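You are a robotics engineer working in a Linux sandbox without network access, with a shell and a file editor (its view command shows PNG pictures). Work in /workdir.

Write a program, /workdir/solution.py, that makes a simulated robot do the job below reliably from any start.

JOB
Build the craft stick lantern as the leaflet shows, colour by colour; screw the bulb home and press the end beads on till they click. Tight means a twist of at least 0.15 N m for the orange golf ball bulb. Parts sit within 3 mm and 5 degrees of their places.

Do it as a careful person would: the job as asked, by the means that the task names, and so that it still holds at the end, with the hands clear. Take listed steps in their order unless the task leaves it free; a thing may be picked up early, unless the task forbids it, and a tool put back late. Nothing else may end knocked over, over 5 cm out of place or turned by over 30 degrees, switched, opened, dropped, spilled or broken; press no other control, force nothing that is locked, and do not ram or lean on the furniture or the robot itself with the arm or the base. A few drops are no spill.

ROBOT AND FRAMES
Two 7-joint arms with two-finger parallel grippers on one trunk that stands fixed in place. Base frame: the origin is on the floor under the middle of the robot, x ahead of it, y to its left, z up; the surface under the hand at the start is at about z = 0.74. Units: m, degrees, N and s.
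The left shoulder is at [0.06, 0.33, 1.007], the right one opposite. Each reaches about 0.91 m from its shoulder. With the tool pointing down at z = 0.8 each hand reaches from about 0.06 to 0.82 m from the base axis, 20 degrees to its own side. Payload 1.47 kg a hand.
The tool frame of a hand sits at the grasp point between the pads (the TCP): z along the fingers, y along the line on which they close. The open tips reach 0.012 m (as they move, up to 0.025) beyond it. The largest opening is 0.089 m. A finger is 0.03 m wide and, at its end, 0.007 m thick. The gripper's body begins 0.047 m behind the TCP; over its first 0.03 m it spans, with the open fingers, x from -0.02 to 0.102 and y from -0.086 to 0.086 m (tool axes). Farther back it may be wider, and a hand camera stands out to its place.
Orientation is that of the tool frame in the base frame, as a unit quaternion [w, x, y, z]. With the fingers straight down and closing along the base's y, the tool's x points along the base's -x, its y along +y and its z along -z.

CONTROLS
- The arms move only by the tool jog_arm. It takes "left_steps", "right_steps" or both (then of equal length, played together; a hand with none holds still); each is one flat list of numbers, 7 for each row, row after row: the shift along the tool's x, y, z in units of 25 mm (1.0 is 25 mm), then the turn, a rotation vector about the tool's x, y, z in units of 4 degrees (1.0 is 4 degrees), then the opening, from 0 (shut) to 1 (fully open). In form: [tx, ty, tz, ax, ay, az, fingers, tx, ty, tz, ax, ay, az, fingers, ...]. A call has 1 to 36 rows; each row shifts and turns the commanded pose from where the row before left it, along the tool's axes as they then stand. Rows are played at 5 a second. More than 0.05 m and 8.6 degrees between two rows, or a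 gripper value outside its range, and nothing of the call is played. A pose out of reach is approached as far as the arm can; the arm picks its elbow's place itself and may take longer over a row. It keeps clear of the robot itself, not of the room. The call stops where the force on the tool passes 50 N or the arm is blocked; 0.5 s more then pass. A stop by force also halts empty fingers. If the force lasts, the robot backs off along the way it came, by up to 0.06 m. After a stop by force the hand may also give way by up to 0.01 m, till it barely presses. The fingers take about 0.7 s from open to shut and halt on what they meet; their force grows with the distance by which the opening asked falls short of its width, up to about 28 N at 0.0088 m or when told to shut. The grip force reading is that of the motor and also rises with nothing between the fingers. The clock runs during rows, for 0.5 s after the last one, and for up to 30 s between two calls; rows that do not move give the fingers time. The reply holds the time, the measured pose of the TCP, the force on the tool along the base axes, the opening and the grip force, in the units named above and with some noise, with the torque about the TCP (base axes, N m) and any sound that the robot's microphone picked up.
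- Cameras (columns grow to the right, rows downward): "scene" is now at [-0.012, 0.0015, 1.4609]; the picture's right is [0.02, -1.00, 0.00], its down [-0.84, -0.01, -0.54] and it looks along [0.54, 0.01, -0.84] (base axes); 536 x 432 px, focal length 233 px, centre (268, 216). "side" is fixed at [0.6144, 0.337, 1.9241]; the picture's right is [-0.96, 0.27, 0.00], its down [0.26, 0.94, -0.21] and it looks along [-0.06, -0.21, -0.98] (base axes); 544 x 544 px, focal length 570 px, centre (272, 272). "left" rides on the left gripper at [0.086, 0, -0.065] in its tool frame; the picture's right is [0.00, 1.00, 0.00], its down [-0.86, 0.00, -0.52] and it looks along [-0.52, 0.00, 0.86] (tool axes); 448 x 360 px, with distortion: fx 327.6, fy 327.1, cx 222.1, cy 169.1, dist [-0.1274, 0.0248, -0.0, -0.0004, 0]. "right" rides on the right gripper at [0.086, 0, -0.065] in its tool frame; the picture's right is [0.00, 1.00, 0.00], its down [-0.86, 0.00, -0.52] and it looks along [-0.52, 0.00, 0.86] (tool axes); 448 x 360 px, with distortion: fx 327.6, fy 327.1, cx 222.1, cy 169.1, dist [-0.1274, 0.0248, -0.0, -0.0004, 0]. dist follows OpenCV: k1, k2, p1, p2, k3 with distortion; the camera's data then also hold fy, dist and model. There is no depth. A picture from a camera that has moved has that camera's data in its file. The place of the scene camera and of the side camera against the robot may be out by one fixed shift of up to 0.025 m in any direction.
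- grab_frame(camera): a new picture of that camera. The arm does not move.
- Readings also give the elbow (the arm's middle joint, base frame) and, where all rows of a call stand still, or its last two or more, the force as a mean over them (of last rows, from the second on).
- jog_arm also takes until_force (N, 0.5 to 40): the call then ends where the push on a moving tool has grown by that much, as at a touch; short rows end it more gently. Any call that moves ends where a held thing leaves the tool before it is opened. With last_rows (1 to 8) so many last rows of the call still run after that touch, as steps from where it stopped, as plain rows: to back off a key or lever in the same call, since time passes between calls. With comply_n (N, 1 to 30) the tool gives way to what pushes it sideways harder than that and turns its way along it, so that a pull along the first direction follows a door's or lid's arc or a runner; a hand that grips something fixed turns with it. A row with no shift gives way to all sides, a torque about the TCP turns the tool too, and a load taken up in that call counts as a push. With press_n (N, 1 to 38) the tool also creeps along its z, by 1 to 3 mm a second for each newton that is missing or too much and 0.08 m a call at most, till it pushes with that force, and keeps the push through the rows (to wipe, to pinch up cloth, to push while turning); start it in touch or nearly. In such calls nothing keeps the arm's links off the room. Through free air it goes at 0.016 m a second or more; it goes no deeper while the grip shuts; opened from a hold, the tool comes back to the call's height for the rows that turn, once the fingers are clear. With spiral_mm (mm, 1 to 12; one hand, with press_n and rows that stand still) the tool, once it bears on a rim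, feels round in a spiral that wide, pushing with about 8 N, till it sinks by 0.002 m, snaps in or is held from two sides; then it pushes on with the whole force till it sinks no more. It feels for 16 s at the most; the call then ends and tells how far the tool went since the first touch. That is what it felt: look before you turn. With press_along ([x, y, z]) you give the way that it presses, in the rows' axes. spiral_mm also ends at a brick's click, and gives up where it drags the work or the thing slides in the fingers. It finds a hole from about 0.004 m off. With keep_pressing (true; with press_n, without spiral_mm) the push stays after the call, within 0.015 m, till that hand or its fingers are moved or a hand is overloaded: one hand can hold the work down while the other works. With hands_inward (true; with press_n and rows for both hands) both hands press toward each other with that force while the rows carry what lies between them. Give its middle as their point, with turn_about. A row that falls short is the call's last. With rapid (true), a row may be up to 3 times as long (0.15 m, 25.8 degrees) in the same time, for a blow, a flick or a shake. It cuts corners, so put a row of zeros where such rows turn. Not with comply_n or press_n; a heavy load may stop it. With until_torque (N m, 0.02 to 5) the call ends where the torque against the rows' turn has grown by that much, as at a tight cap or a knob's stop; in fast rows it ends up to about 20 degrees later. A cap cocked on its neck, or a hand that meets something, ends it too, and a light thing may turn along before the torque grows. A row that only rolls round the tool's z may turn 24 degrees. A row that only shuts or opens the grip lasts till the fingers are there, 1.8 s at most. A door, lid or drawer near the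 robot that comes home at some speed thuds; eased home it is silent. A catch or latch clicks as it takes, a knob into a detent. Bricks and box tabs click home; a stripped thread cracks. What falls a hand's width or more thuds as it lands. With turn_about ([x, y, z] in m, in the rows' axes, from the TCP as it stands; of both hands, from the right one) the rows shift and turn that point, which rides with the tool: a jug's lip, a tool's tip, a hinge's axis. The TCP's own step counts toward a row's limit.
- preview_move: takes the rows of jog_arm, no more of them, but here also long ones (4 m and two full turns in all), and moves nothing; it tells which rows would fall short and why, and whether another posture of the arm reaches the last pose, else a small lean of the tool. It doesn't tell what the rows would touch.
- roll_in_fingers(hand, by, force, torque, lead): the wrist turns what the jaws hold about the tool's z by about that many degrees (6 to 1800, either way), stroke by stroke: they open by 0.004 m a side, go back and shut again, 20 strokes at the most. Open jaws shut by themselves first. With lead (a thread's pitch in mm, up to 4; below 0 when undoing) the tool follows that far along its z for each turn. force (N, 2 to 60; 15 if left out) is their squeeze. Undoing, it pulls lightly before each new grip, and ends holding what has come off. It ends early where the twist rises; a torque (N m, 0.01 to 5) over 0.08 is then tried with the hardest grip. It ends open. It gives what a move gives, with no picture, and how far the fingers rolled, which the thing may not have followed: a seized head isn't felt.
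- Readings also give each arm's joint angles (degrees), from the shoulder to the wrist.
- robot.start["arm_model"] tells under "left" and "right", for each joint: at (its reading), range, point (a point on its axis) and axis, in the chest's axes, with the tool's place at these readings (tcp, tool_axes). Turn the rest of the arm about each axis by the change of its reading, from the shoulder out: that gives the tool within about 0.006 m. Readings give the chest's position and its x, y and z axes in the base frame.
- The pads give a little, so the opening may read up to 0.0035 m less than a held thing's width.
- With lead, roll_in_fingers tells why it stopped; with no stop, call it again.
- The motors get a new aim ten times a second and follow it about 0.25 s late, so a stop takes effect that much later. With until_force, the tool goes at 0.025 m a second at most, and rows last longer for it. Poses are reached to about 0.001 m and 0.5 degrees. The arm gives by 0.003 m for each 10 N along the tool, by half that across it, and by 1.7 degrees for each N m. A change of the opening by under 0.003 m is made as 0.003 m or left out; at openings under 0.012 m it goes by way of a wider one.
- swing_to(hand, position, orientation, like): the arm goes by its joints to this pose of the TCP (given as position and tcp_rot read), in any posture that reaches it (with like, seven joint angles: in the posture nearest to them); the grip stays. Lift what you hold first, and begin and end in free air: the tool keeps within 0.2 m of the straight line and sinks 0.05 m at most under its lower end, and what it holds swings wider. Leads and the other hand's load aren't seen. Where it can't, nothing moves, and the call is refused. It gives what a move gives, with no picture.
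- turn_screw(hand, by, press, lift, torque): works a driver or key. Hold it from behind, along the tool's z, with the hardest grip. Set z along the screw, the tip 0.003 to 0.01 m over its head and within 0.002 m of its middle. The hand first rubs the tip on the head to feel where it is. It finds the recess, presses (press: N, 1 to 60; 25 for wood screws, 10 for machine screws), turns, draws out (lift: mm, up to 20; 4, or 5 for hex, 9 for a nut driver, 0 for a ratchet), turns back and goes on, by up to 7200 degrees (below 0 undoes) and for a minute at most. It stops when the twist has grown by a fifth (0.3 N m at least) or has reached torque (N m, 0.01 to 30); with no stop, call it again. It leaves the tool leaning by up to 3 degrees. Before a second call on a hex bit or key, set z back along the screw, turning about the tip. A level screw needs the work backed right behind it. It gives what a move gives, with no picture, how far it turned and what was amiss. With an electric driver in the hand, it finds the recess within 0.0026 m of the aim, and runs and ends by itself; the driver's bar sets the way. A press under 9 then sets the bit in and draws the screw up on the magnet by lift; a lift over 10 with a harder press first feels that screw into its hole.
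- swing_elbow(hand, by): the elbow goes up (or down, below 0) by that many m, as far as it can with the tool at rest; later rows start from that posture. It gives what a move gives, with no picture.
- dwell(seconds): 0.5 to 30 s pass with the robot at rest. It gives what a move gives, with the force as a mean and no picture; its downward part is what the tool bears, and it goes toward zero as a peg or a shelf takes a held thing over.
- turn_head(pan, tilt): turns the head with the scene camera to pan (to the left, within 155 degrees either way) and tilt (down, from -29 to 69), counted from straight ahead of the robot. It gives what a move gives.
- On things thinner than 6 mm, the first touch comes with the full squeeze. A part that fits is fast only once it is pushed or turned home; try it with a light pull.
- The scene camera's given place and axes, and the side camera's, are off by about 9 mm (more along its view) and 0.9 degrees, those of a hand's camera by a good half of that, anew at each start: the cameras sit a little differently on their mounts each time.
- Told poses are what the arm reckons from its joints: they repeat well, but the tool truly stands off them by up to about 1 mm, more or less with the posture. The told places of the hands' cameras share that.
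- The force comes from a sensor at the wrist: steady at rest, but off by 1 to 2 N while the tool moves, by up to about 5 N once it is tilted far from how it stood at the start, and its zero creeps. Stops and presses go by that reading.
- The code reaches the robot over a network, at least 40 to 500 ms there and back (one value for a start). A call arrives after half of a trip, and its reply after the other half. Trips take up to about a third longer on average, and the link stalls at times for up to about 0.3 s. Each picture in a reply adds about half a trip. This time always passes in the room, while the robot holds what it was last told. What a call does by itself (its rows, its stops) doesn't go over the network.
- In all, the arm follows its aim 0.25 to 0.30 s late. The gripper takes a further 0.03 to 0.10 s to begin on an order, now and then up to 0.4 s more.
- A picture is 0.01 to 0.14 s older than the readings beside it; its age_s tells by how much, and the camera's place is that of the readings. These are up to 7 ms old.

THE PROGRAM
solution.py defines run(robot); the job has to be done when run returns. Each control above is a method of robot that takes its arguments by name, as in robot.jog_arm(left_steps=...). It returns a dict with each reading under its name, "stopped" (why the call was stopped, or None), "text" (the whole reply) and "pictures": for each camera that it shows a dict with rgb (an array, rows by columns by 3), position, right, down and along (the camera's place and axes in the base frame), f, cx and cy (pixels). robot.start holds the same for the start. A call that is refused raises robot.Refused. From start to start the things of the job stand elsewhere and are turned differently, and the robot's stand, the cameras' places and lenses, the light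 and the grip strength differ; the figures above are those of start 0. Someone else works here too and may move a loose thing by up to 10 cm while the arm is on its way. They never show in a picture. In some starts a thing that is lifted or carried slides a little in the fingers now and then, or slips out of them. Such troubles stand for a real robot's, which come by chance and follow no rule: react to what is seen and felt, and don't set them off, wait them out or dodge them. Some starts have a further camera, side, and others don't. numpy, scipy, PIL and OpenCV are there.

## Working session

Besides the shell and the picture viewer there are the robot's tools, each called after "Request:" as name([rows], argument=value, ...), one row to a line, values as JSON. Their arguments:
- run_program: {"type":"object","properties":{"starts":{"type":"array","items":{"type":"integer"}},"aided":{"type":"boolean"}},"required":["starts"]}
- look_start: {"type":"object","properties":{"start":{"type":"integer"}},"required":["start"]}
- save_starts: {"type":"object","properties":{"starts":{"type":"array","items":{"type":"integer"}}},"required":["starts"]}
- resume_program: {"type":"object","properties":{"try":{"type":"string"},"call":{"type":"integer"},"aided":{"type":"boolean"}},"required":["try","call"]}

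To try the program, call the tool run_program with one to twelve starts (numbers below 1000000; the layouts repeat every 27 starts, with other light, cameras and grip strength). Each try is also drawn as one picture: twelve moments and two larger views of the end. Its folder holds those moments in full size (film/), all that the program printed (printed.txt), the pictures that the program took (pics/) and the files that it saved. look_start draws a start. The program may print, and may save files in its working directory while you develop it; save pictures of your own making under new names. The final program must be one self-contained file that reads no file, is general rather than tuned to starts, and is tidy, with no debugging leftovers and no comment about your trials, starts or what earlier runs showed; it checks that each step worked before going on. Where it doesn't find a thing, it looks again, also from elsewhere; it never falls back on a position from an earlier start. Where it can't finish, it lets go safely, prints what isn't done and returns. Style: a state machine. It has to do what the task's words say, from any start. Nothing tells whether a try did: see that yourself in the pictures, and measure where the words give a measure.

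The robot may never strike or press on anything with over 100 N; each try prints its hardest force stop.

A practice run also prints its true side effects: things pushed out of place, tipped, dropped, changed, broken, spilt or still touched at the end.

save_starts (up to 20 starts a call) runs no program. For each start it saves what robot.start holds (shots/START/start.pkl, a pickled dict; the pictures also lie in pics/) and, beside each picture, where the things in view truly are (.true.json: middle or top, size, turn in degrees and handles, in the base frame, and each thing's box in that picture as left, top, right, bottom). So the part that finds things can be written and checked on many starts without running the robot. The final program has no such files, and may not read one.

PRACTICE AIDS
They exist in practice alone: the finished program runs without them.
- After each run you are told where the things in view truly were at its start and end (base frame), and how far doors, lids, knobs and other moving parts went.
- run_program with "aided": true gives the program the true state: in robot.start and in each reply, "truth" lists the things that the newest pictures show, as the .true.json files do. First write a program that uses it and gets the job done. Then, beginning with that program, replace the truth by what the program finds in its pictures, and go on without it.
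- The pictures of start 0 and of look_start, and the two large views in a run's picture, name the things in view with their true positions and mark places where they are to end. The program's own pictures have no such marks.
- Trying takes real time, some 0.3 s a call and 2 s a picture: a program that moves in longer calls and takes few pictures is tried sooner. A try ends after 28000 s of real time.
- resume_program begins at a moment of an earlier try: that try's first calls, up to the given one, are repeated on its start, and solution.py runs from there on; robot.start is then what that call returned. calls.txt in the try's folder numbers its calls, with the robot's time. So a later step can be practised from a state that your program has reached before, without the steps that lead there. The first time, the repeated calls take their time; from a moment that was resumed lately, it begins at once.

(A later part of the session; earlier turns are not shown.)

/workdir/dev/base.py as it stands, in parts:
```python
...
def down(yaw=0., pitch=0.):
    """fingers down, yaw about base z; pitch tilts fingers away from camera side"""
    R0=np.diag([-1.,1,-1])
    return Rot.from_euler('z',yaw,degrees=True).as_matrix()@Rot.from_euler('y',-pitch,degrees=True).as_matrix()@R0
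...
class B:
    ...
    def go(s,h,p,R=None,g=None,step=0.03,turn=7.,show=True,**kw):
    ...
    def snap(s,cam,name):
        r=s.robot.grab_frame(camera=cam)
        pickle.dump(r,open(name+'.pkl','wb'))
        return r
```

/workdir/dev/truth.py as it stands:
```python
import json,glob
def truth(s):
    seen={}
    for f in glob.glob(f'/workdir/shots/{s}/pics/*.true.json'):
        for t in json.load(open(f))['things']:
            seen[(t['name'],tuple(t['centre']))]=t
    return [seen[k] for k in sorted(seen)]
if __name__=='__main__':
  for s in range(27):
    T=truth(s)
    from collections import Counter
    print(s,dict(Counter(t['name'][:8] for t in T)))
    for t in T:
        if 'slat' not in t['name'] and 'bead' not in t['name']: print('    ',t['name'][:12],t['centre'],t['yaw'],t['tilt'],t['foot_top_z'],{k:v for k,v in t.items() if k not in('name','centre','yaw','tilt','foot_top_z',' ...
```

View /workdir/dev/v.png

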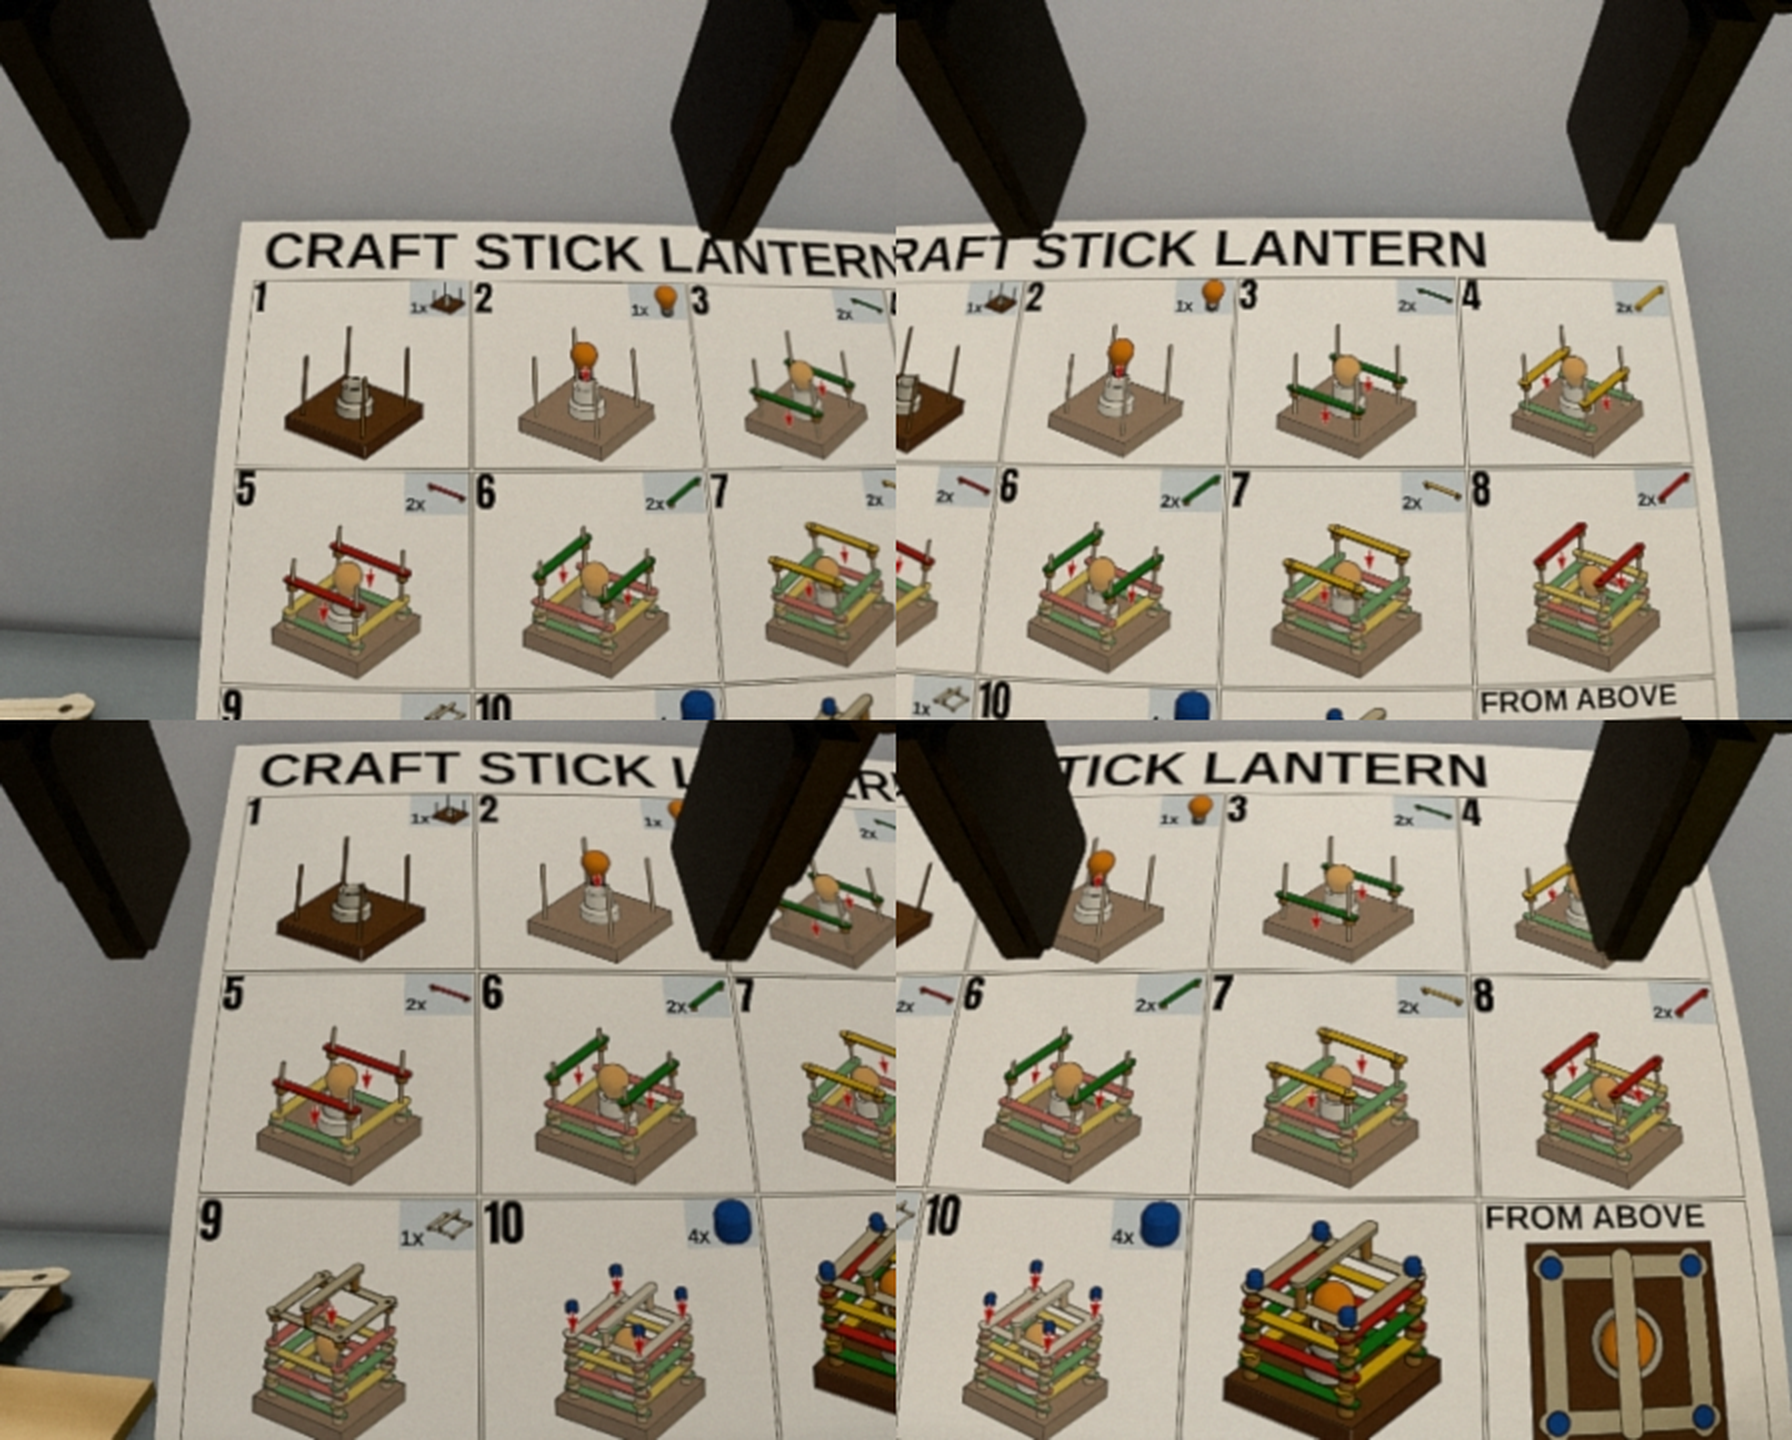

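```bash
cd /workdir; cat >> dev/base.py <<'E'
CAMP=np.array([0.086,0,-0.065]); CAMA=np.array([-0.52,0,0.856])
def lookpose(target,dist,yaw,pitch):
    R=down(yaw,pitch)
    return np.array(target)-R@(CAMP+CAMA*dist),R
E
cat dev/base.py > solution.py; cat >> solution.py <<'E'
def run(robot):
    b=B(robot)
    def look(h,name,t,d,yaw,pitch):
        p,R=lookpose(t,d,yaw,pitch); print(name,p)
        b.go(h,p,R); b.snap(h,name)
    look('right','slat0',[0.56,-0.19,0.756],0.2,0,0)
    look('right','slat1',[0.56,-0.19,0.756],0.2,0,30)
    look('right','slat2',[0.43,-0.19,0.756],0.2,70,30)
    b.go('right',[0.55,-0.2,1.0],down(0,0))
    look('right','bulb0',[0.62,-0.365,0.76],0.2,0,0)
    look('right','bulb1',[0.62,-0.365,0.76],0.2,0,-20)
    look('right','bead0',[0.72,-0.15,0.756],0.17,0,0)
    b.go('right',[0.55,-0.2,1.0],down(0,0))
    b.go('right',[0.45,0.067,1.0],down(0,0))
    look('right','base0',[0.51,0.067,0.85],0.24,0,0)
    look('right','base1',[0.51,0.067,0.85],0.22,0,-30)
    look('right','base2',[0.51,0.067,0.83],0.28,30,30)
    b.go('right',[0.6,0.067,1.0],down(30,0))
    look('right','frame0',[0.837,0.131,0.77],0.25,30,10)
    look('right','frame1',[0.837,0.131,0.77],0.22,30,30)
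    b.go('right',[0.6,0.0,1.0],down(0,30))
    b.go('right',[0.6,-0.2,1.0],down(0,30))
    look('right','leaf0',[0.86,-0.17,0.79],0.16,0,35)
    look('right','leaf1',[0.86,-0.27,0.79],0.16,0,35)
    b.go('right',[0.6,-0.2,1.0],down(0,30))
E
```

```text
(no output)
```

Request:
run_program(starts=[0], aided=true)

```text
start 0: the program ran to its end; ended at 46 s after 33 calls; force stops 0; side effects: none; picture: runs/005_start0/film.png
truly, at the start (base frame, m): lantern base middle [0.51, 0.067, 0.813], turned -24.0 degrees; green slat middle [0.593, 0.408, 0.756], turned -87.0 degrees; green slat middle [0.427, -0.193, 0.752], turned 166.0 degrees; yellow slat middle [0.507, 0.404, 0.756], turned -87.0 degrees; yellow slat middle [0.723, 0.414, 0.756], turned -87.0 degrees; red slat middle [0.636, -0.193, 0.756], turned -91.0 degrees; red slat middle [0.636, 0.41, 0.756], turned -87.0 degrees; green slat middle [0.549, -0.191, 0.756], turned -91.0 degrees; green slat middle [0.55, 0.406, 0.756], turned -87.0 degrees; yellow slat middle [0.674, 0.263, 0.752], turned -135.0 degrees; yellow slat middle [0.679, -0.194, 0.756], turned -91.0 degrees; red slat middle [0.68, 0.412, 0.756], turned -87.0 degrees; red slat middle [0.593, -0.192, 0.756], turned -91.0 degrees; handle frame middle [0.837, 0.131, 0.769], turned 6.0 degrees; orange golf ball bulb middle [0.621, -0.365, 0.759], turned -98.0 degrees; blue end bead middle [0.718, -0.112, 0.757], turned -110.0 degrees
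truly, at the end (base frame, m): lantern base middle [0.51, 0.067, 0.813], turned -24.0 degrees; green slat middle [0.593, 0.408, 0.756], turned -87.0 degrees; green slat middle [0.427, -0.193, 0.752], turned 166.0 degrees; yellow slat middle [0.507, 0.404, 0.756], turned -87.0 degrees; yellow slat middle [0.723, 0.414, 0.756], turned -87.0 degrees; red slat middle [0.636, -0.193, 0.756], turned -91.0 degrees; red slat middle [0.636, 0.41, 0.756], turned -87.0 degrees; green slat middle [0.549, -0.191, 0.756], turned -91.0 degrees; green slat middle [0.55, 0.406, 0.756], turned -87.0 degrees; yellow slat middle [0.674, 0.263, 0.752], turned -135.0 degrees; yellow slat middle [0.679, -0.194, 0.756], turned -91.0 degrees; red slat middle [0.68, 0.412, 0.756], turned -87.0 degrees; red slat middle [0.593, -0.192, 0.756], turned -91.0 degrees; handle frame middle [0.837, 0.131, 0.769], turned 6.0 degrees; orange golf ball bulb middle [0.621, -0.365, 0.759], turned -98.0 degrees; blue end bead middle [0.718, -0.112, 0.757], turned -110.0 degrees
1.0, 0.001] F [-0.1, -0.4, -0.5] T [0.05, -0.03, 0.0] gap 0.0888 0.1 J [168.8, -42.4, -98.3, 88.5, -42.0, 85.5, -108.4] stop None [] 3.2s
base0 [0.4712  0.067   0.99044]
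right t 22.4 [0.4709, 0.067, 0.9898] [-0.004, 0.002, 1.0, 0.001] F [0.2, -0.2, -0.3] T [0.02, 0.01, 0.0] gap 0.0888 0.0 J [171.1, -44.8, -100.9, 85.5, -43.5, 85.5, -109.7] stop None [] 1.2s
base1 [0.54706488 0.067      0.97099825]
right t 23.7 [0.4888, 0.067, 0.9855] [-0.06, 0.0, 0.998, 0.002] F [0.1, -0.3, -0.6] T [0.04, 0.02, -0.01] gap 0.0888 0.0 J [175.3, -57.6, -94.0, 73.8, -51.2, 97.5, -109.8] stop None [] 1.3s
base2 [ 0.38966134 -0.00247756  0.95147732]
right t 26.0 [0.3889, -0.0023, 0.9521] [0.251, -0.249, 0.933, 0.065] F [0.0, 0.0, -0.1] T [0.0, -0.01, 0.03] gap 0.0888 0.1 J [129.6, -58.3, -68.2, 140.2, -82.8, 66.4, -108.7] stop None [] 2.6s
right t 30.4 [0.5997, 0.0673, 0.9999] [-0.001, -0.26, 0.966, 0.001] F [-0.3, 0.0, 0.1] T [0.01, -0.05, 0.0] gap 0.0888 0.1 J [33.8, 48.3, 6.2, 40.8, -4.5, 91.1, -172.2] stop None [] 5.8s
frame0 [0.77706661 0.09639744 0.90909584]
right t 31.4 [0.6223, 0.0707, 0.9872] [0.011, -0.26, 0.966, 0.004] F [0.1, 0.0, -1.1] T [0.02, 0.01, 0.0] gap 0.0888 0.0 J [34.4, 60.0, 5.7, 22.2, -5.1, 96.6, -173.6] stop None [] 1.6s
frame1 [0.76230087 0.08787244 0.86259825]
right t 33.9 [0.7626, 0.0873, 0.8631] [0.249, -0.248, 0.934, 0.065] F [0.1, 0.2, -0.3] T [-0.03, 0.01, 0.01] gap 0.0888 0.0 J [29.0, 61.7, 3.8, 51.1, -5.6, 37.6, -176.4] stop None [] 2.7s
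right t 36.6 [0.6002, -0.0014, 0.9998] [0.263, 0.0, 0.965, 0.002] F [0.0, 0.2, -0.3] T [-0.03, -0.03, -0.01] gap 0.0888 0.1 J [40.7, 14.0, -5.8, 103.8, -25.0, 39.4, -128.4] stop None [] 3.7s
right t 38.6 [0.5998, -0.2003, 0.9985] [0.256, -0.003, 0.967, 0.004] F [0.0, 0.3, 0.0] T [-0.05, 0.0, -0.02] gap 0.0888 0.0 J [27.1, -2.1, -12.2, 125.3, -15.3, 28.6, -153.8] stop None [] 3.3s
leaf0 [ 0.82101907 -0.17        0.8505522 ]
right t 41.1 [0.8221, -0.1724, 0.8514] [0.3, 0.003, 0.954, -0.004] F [0.3, 0.4, 0.4] T [-0.06, 0.04, -0.04] gap 0.0888 0.1 J [19.0, 50.0, -9.0, 77.2, -6.7, 19.5, -158.8] stop None [] 3.6s
leaf1 [ 0.82101907 -0.27        0.8505522 ]
right t 43.1 [0.8203, -0.2703, 0.8504] [0.301, 0.0, 0.954, 0.0] F [-0.1, 0.0, -0.4] T [0.0, -0.06, 0.0] gap 0.0888 0.0 J [1.1, 46.4, 3.9, 83.6, -16.5, 15.7, -162.6] stop None [] 2.3s
right t 46.1 [0.5998, -0.2, 0.9999] [0.261, 0.0, 0.965, 0.001] F [0.1, 0.0, -0.4] T [0.01, -0.03, 0.01] gap 0.0888 0.0 J [2.5, -2.4, 12.4, 125.6, -14.8, 28.1, -153.8] stop None [] 3.5s
```

```bash
cd /workdir; cat > dev/grid.py <<'E'
import pickle,numpy as np,sys,cv2
from PIL import Image
def load(f):
    if f.endswith('.pkl'):
        p=pickle.load(open(f,'rb'))
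        return list(p['pictures'].values())[0]['rgb']
    return np.array(Image.open(f).convert('RGB'))
def grid(ims,cols=2,scale=2,out='/workdir/dev/v.png'):
    H=max(i.shape[0] for i in ims);W=max(i.shape[1] for i in ims)
    ims=[np.pad(i,((0,H-i.shape[0]),(0,W-i.shape[1]),(0,0))) for i in ims]
    while len(ims)%cols: ims.append(np.zeros_like(ims[0]))
    g=np.vstack([np.hstack(ims[i:i+cols]) for i in range(0,len(ims),cols)])
    Image.fromarray(g).resize((int(g.shape[1]*scale),int(g.shape[0]*scale)),Image.LANCZOS).save(out)
if __name__=='__main__':
    out,cols,scale=sys.argv[1],int(sys.argv[2]),float(sys.argv[3])
    grid([load(f) for f in sys.argv[4:]],cols,scale,'/workdir/dev/'+out)
E
R=runs/005_start0; python3 dev/grid.py v.png 2 2 $R/slat{0,1,2}.pkl $R/bead0.pkl;  python3 dev/grid.py v2.png 2 2 $R/bulb{0,1}.pkl $R/base{0,2}.pkl; python3 dev/grid.py v3.png 2 2 $R/frame{0,1}.pkl $R/leaf{0,1}.pkl; head -c 3500 $R/printed.txt
```

```text
slat0 [ 0.542  -0.19    0.8622]
right t 1.9 [0.542, -0.1904, 0.8626] [0.0, 0.0, 1.0, 0.0] F [0.2, 0.1, 0.0] T [-0.02, 0.01, 0.0] gap 0.0888 0.1 J [14.9, 13.4, 1.3, 118.4, -0.4, 48.3, -163.6] stop None [] 2.5s
slat1 [ 0.49131154 -0.19        0.8389719 ]
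right t 3.9 [0.4913, -0.19, 0.839] [0.261, 0.0, 0.965, -0.001] F [-0.1, 0.5, 0.0] T [-0.07, -0.03, -0.03] gap 0.0888 0.1 J [19.1, 1.5, -6.7, 146.9, -71.8, 6.5, -97.6] stop None [] 2.6s
slat2 [ 0.40650716 -0.25454604  0.8389719 ]
right t 6.9 [0.4292, -0.2374, 0.8381] [0.232, -0.415, 0.872, 0.113] F [0.0, 0.3, -0.4] T [-0.01, -0.02, 0.02] gap 0.0888 0.0 J [79.4, -75.6, -89.0, 156.0, -85.4, 47.5, -175.1] stop None [] 2.7s
right t 9.7 [0.5502, -0.1993, 1.0012] [0.0, 0.0, 1.0, 0.0] F [0.1, 0.1, -0.1] T [-0.03, 0.01, -0.02] gap 0.0888 0.1 J [124.9, -43.8, -85.5, 101.0, -43.9, 85.2, -134.2] stop None [] 3.3s
bulb0 [ 0.602  -0.365   0.8662]
right t 11.9 [0.6027, -0.364, 0.8655] [0.001, -0.002, 1.0, 0.001] F [-0.3, 0.1, -0.1] T [-0.02, -0.04, 0.01] gap 0.0888 0.0 J [115.8, -55.8, -99.6, 103.8, -57.9, 74.3, -148.1] stop None [] 2.4s
bulb1 [ 0.63940807 -0.365       0.86595172]
right t 13.5 [0.6393, -0.3655, 0.8668] [-0.173, 0.0, 0.985, 0.002] F [-0.1, -0.5, 0.1] T [0.08, -0.04, -0.01] gap 0.0888 0.1 J [144.3, -64.6, -111.9, 62.4, -50.3, 103.0, -159.5] stop None [] 1.2s
bead0 [ 0.7176  -0.15     0.83652]
right t 16.0 [0.7179, -0.1509, 0.834] [-0.002, 0.003, 1.0, -0.003] F [-0.1, -0.1, -0.2] T [0.01, -0.03, 0.0] gap 0.0888 0.0 J [165.3, -70.1, -112.3, 58.5, -61.5, 83.0, -141.7] stop None [] 3.9s
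right t 18.7 [0.5485, -0.2009, 0.9995] [0.003, -0.003, 1.0, -0.003] F [0.0, -0.4, -0.3] T [0.05, 0.0, 0.0] gap 0.0888 0.0 J [124.5, -45.7, -84.0, 101.6, -45.9, 86.1, -133.3] stop None [] 4.2s
right t 21.4 [0.4507, 0.0665, 1.0023] [0.0, -0.002, 1.0, 0.001] F [-0.1, -0.4, -0.5] T [0.05, -0.03, 0.0] gap 0.0888 0.1 J [168.8, -42.4, -98.3, 88.5, -42.0, 85.5, -108.4] stop None [] 3.2s
base0 [0.4712  0.067   0.99044]
right t 22.4 [0.4709, 0.067, 0.9898] [-0.004, 0.002, 1.0, 0.001] F [0.2, -0.2, -0.3] T [0.02, 0.01, 0.0] gap 0.0888 0.0 J [171.1, -44.8, -100.9, 85.5, -43.5, 85.5, -109.7] stop None [] 1.2s
base1 [0.54706488 0.067      0.97099825]
right t 23.7 [0.4888, 0.067, 0.9855] [-0.06, 0.0, 0.998, 0.002] F [0.1, -0.3, -0.6] T [0.04, 0.02, -0.01] gap 0.0888 0.0 J [175.3, -57.6, -94.0, 73.8, -51.2, 97.5, -109.8] stop None [] 1.3s
base2 [ 0.38966134 -0.00247756  0.95147732]
right t 26.0 [0.3889, -0.0023, 0.9521] [0.251, -0.249, 0.933, 0.065] F [0.0, 0.0, -0.1] T [0.0, -0.01, 0.03] gap 0.0888 0.1 J [129.6, -58.3, -68.2, 140.2, -82.8, 66.4, -108.7] stop None [] 2.6s
right t 30.4 [0.5997, 0.0673, 0.9999] [-0.001, -0.26, 0.966, 0.001] F [-0.3, 0.0, 0.1] T [0.01, -0.05, 0.0] gap 0.0888 0.1 J [33.8, 48.3, 6.2, 40.8, -4.5, 91.1, -172.2] stop None [] 5.8s
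frame0 [0.77706661 0.09639744 0.90909584]
right t 31.4 [0.6223, 0.0707, 0.9872] [0.011, -0.26, 0.966, 0.004] F [0.1, 0.0, -1.1] T [0.02, 0.01, 0.0] gap 0.0888 0.0 J [34.4, 60.0, 5.7, 22.2, -5.1, 96.6, -173.6] stop None [] 1.6s
frame1 [0.76230087 0.08787244 0.86259825]
right t 33.9 [0.7626, 0.0873, 0.8631] [0.249, -0.248, 0.934, 0.065] F [0.1, 0.2, -0.3] T [-0.03, 0.01, 0.01] gap 0.0888 0.0 J [29.0, 61.7, 3.8, 51.1, -5.6, 37.6, -176.4] stop None [] 2.7s
right t 36.6 [0.6002, -0.0014, 0.9998] [0.263, 0.0, 0.965, 0.002] F [0.0, 0.2, -0.3] T [-0.03, -0.03, -0.01] gap 0.0888 0.1 J [40.7, 14.0, -5.8, 103.8, -25.0, 39.4, -128.4] stop None [] 3.7s
right t 38.6 [0.5998, -0.2003, 0.99
```

View /workdir/dev/v.png

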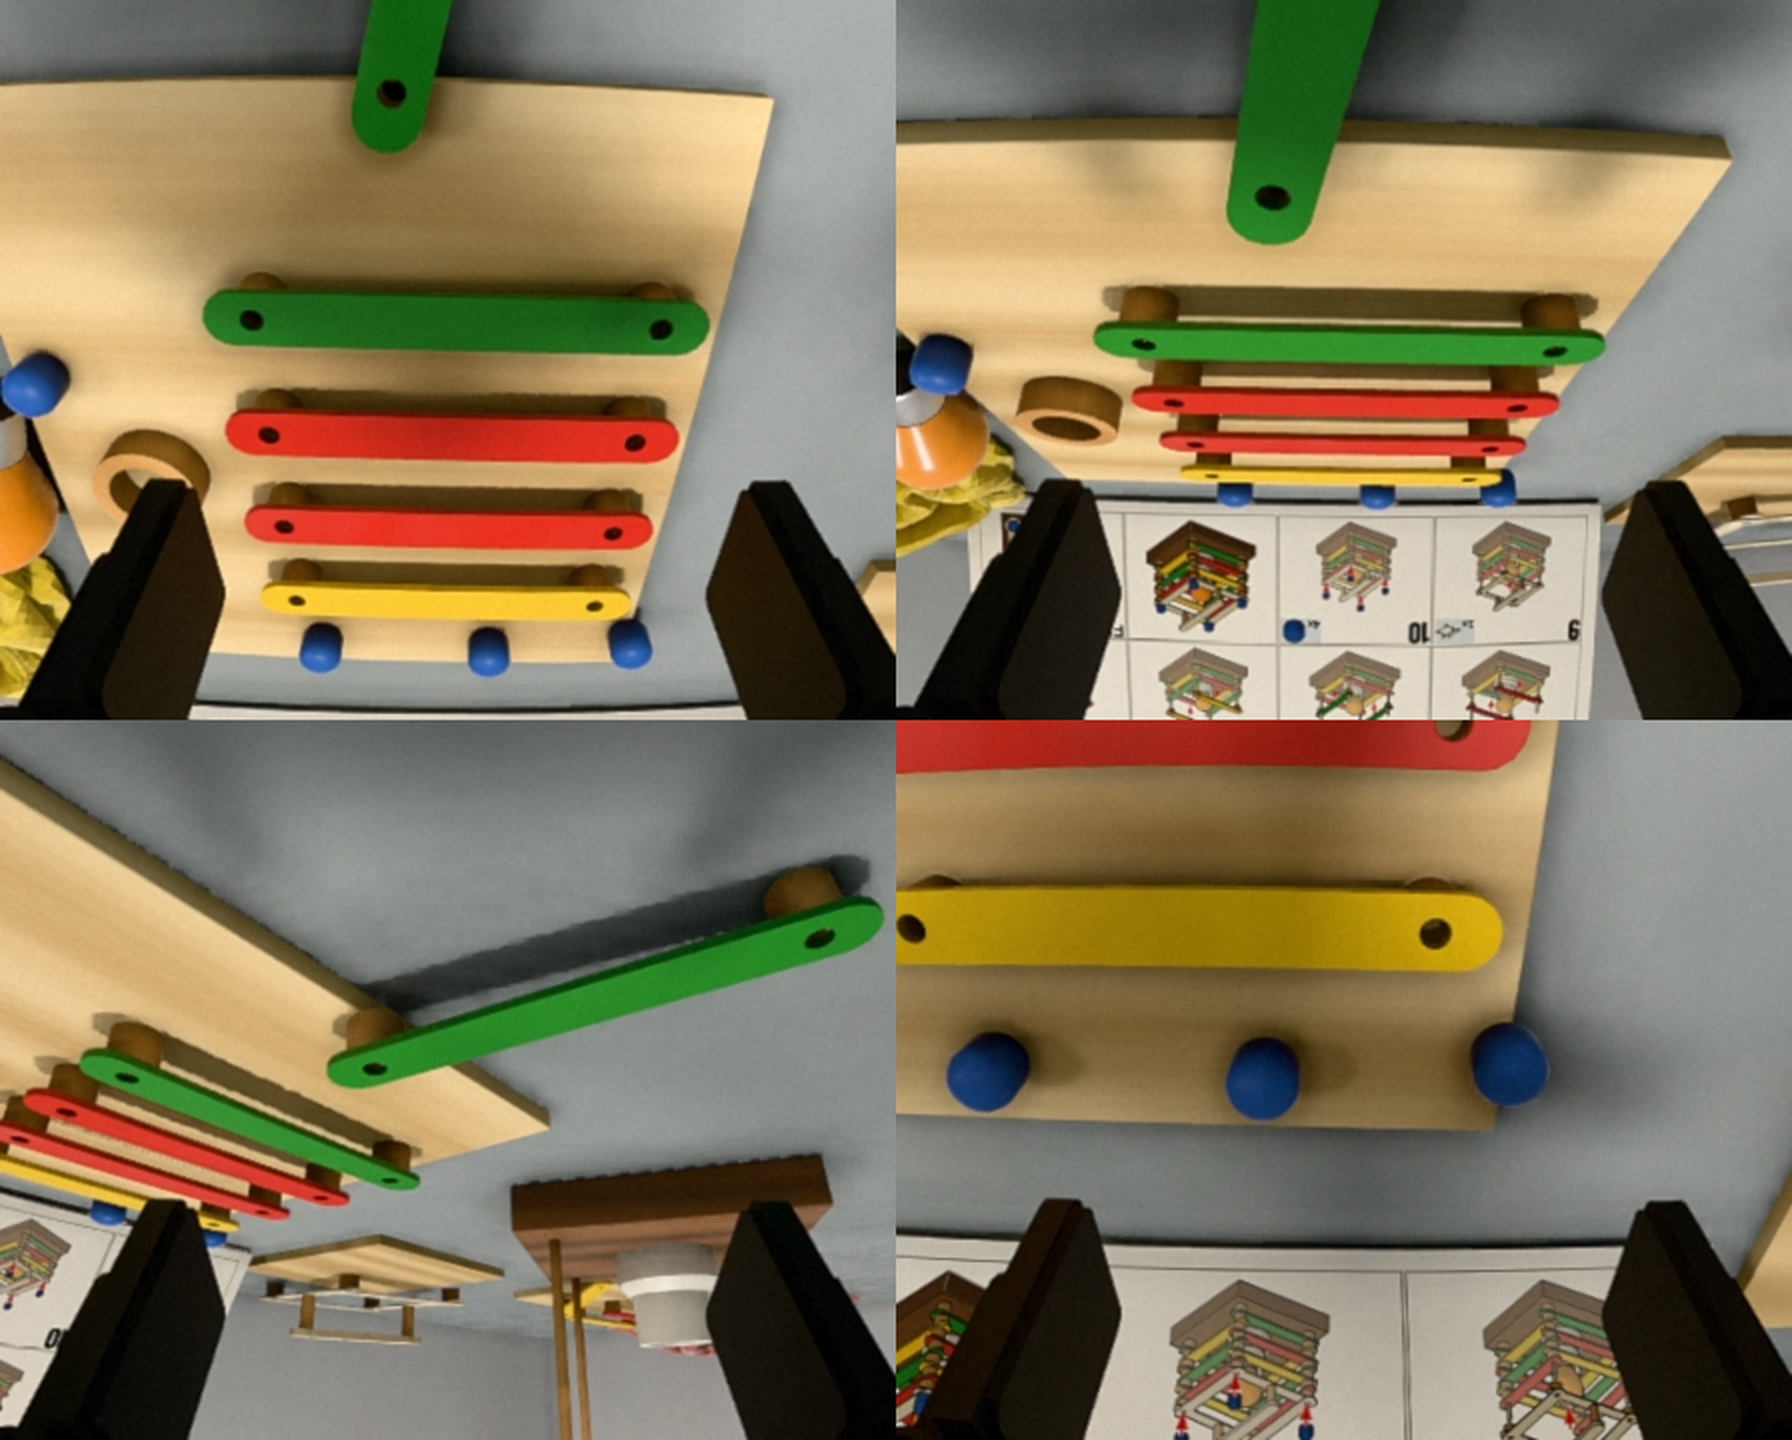

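View /workdir/dev/v2.png

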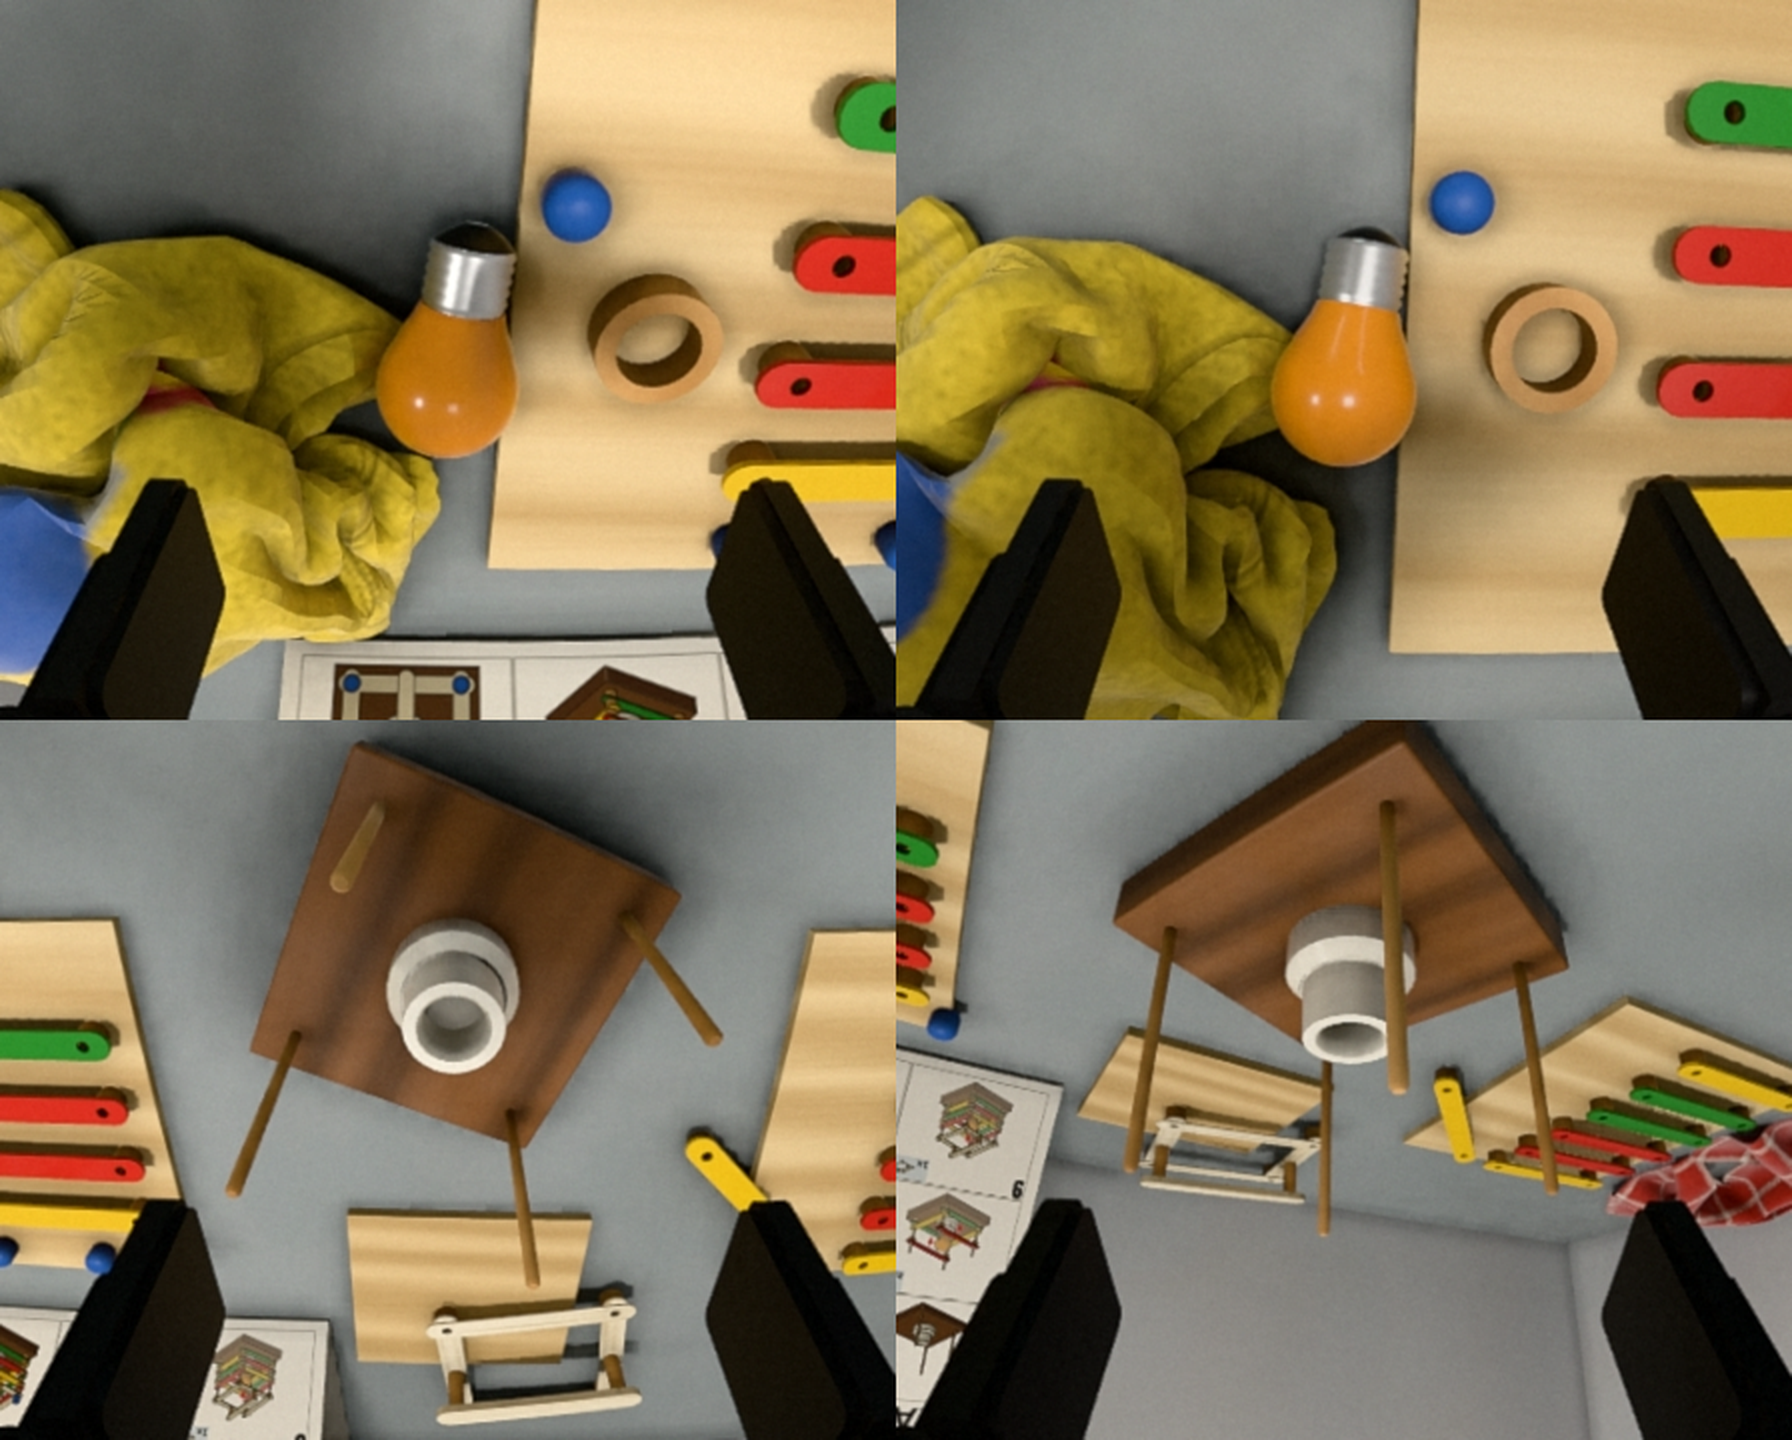

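View /workdir/dev/v3.png

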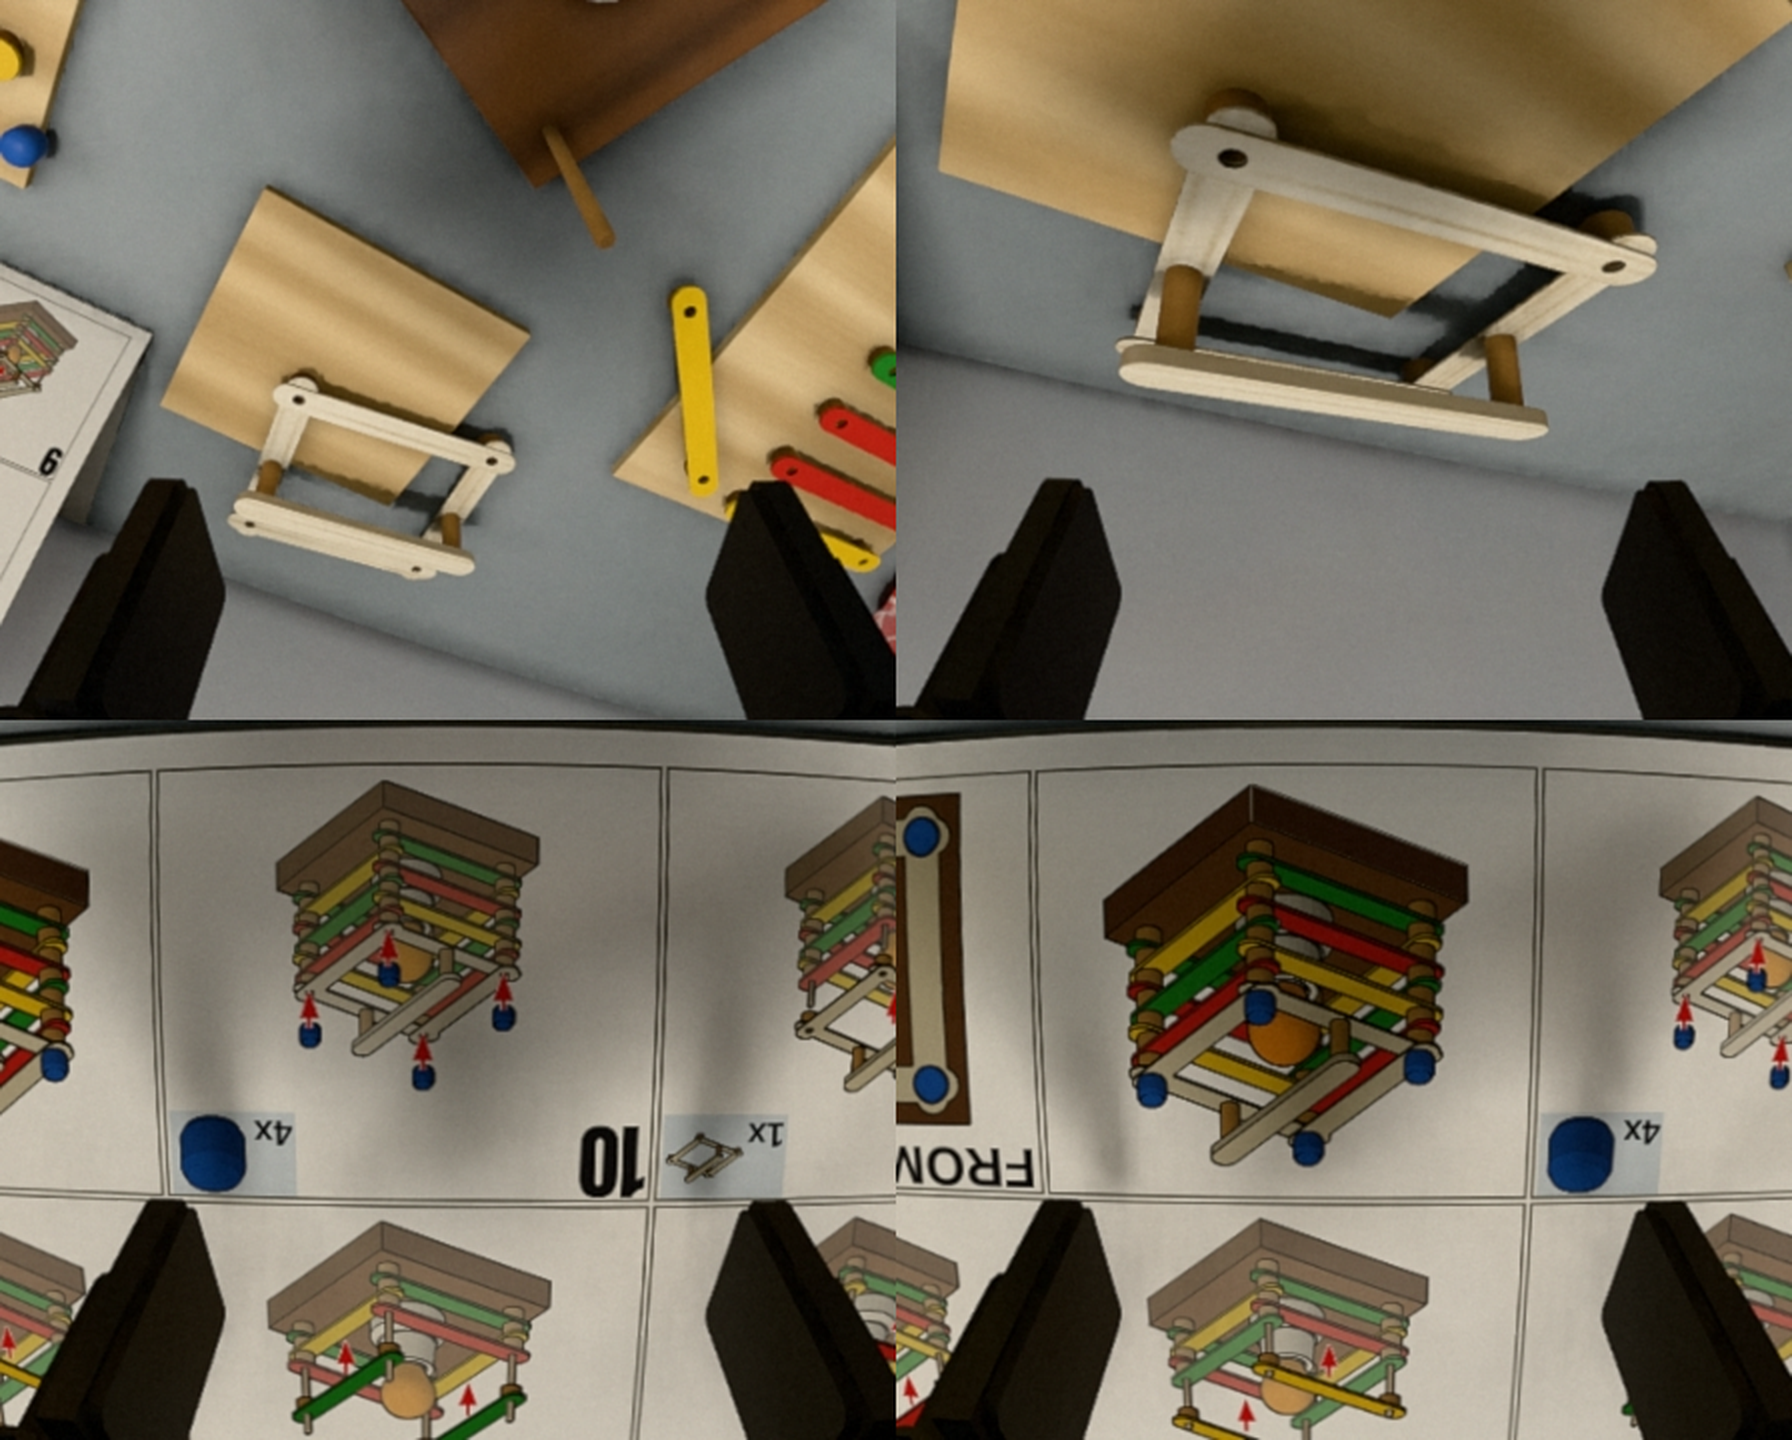

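```bash
cd /workdir; cat > dev/leaf.py <<'E'
import pickle,numpy as np,cv2,sys
sys.path.insert(0,'dev')
from truth import truth
from grid import grid
ims=[]
for s in range(27):
    T=truth(s)
    print(s,[(t['name'][0],t['centre'],t['yaw'],t['tilt']) for t in T if 'slat' in t['name'] and (t['tilt']>4 or t['centre'][2]>0.757)], 'far:',[(t['name'][0],t['centre'][:2],t['yaw']) for t in T if 'slat' in t['name'] and np.hypot(t['centre'][0]-.06,abs(t['centre'][1])-.33)>0.69],'bead',[t['centre'] for t in T if 'bead' in t['name']])
    d=pickle.load(open(f'shots/{s}/start.pkl','rb'))
    p=d['pictures']['scene']; 
    r=[t['centre'] for t in T if 'red' in t['name'] and t['centre'][1]<0.05]
    c=np.array([0.88,np.median([a[1] for a in r])-0.03,0.87])-p['position']
    u=int(p['cx']+p['f']*c@p['right']/(c@p['along']));v=int(p['cy']+p['f']*c@p['down']/(c@p['along']))
    im=cv2.resize(p['rgb'][max(0,v-45):v+45,u-65:u+65],None,fx=3,fy=3,interpolation=cv2.INTER_CUBIC)
    cv2.putText(im,str(s),(5,20),0,0.7,(255,0,255),2)
    if s in (1,2,4,5,6,9,10,13,14,15,16,19,26,12,22,24): ims.append(im)
grid(ims,4,1.1)
E
python3 dev/leaf.py
```

```text
0 [] far: [] bead [[0.718, -0.112, 0.757]]
1 [] far: [] bead [[0.734, -0.15, 0.757]]
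2 [] far: [] bead [[0.748, -0.291, 0.757]]
3 [] far: [] bead [[0.728, -0.285, 0.757]]
4 [] far: [] bead [[0.749, -0.11, 0.749]]
5 [('y', [0.787, 0.31, 0.748], 89.0, 180)] far: [('y', [0.787, 0.31], 89.0)] bead [[0.746, -0.181, 0.757]]
6 [] far: [] bead [[0.758, -0.168, 0.757]]
7 [('y', [0.654, 0.066, 0.748], -179.0, 180)] far: [('r', [0.758, 0.229], -94.0)] bead [[0.752, -0.288, 0.757]]
8 [] far: [('y', [0.753, 0.1], -79.0)] bead [[0.728, -0.285, 0.757]]
9 [] far: [('y', [0.777, 0.381], -87.0)] bead [[0.834, -0.108, 0.749]]
10 [] far: [('y', [0.742, 0.199], 154.0)] bead [[0.728, -0.185, 0.757]]
11 [] far: [('y', [0.755, 0.157], -12.0)] bead [[0.723, -0.206, 0.757]]
12 [] far: [] bead [[0.728, -0.285, 0.757]]
13 [] far: [('y', [0.747, 0.419], 106.0)] bead [[0.728, -0.085, 0.757]]
14 [] far: [('r', [0.743, 0.446], -97.0), ('y', [0.73, -0.13], -87.0), ('y', [0.776, 0.313], 86.0)] bead [[0.77, -0.073, 0.757]]
15 [] far: [('y', [0.745, 0.122], 3.0), ('y', [0.756, 0.256], -88.0)] bead [[0.76, -0.251, 0.749]]
16 [] far: [] bead [[0.738, -0.149, 0.757]]
17 [] far: [] bead [[0.736, -0.107, 0.757]]
18 [] far: [('y', [0.748, 0.225], -63.0)] bead [[0.734, -0.235, 0.757]]
19 [] far: [('y', [0.772, 0.371], -87.0)] bead [[0.778, -0.176, 0.757]]
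20 [] far: [] bead [[0.745, -0.104, 0.757]]
21 [] far: [('y', [0.754, 0.258], -62.0)] bead [[0.76, -0.282, 0.749]]
22 [] far: [] bead [[0.739, -0.156, 0.757]]
23 [] far: [] bead [[0.785, -0.268, 0.749]]
24 [] far: [] bead [[0.624, -0.212, 0.757]]
25 [] far: [('y', [0.758, 0.297], -66.0)] bead [[0.728, -0.285, 0.757]]
26 [] far: [('y', [0.753, 0.304], 107.0)] bead [[0.721, -0.187, 0.757]]
```

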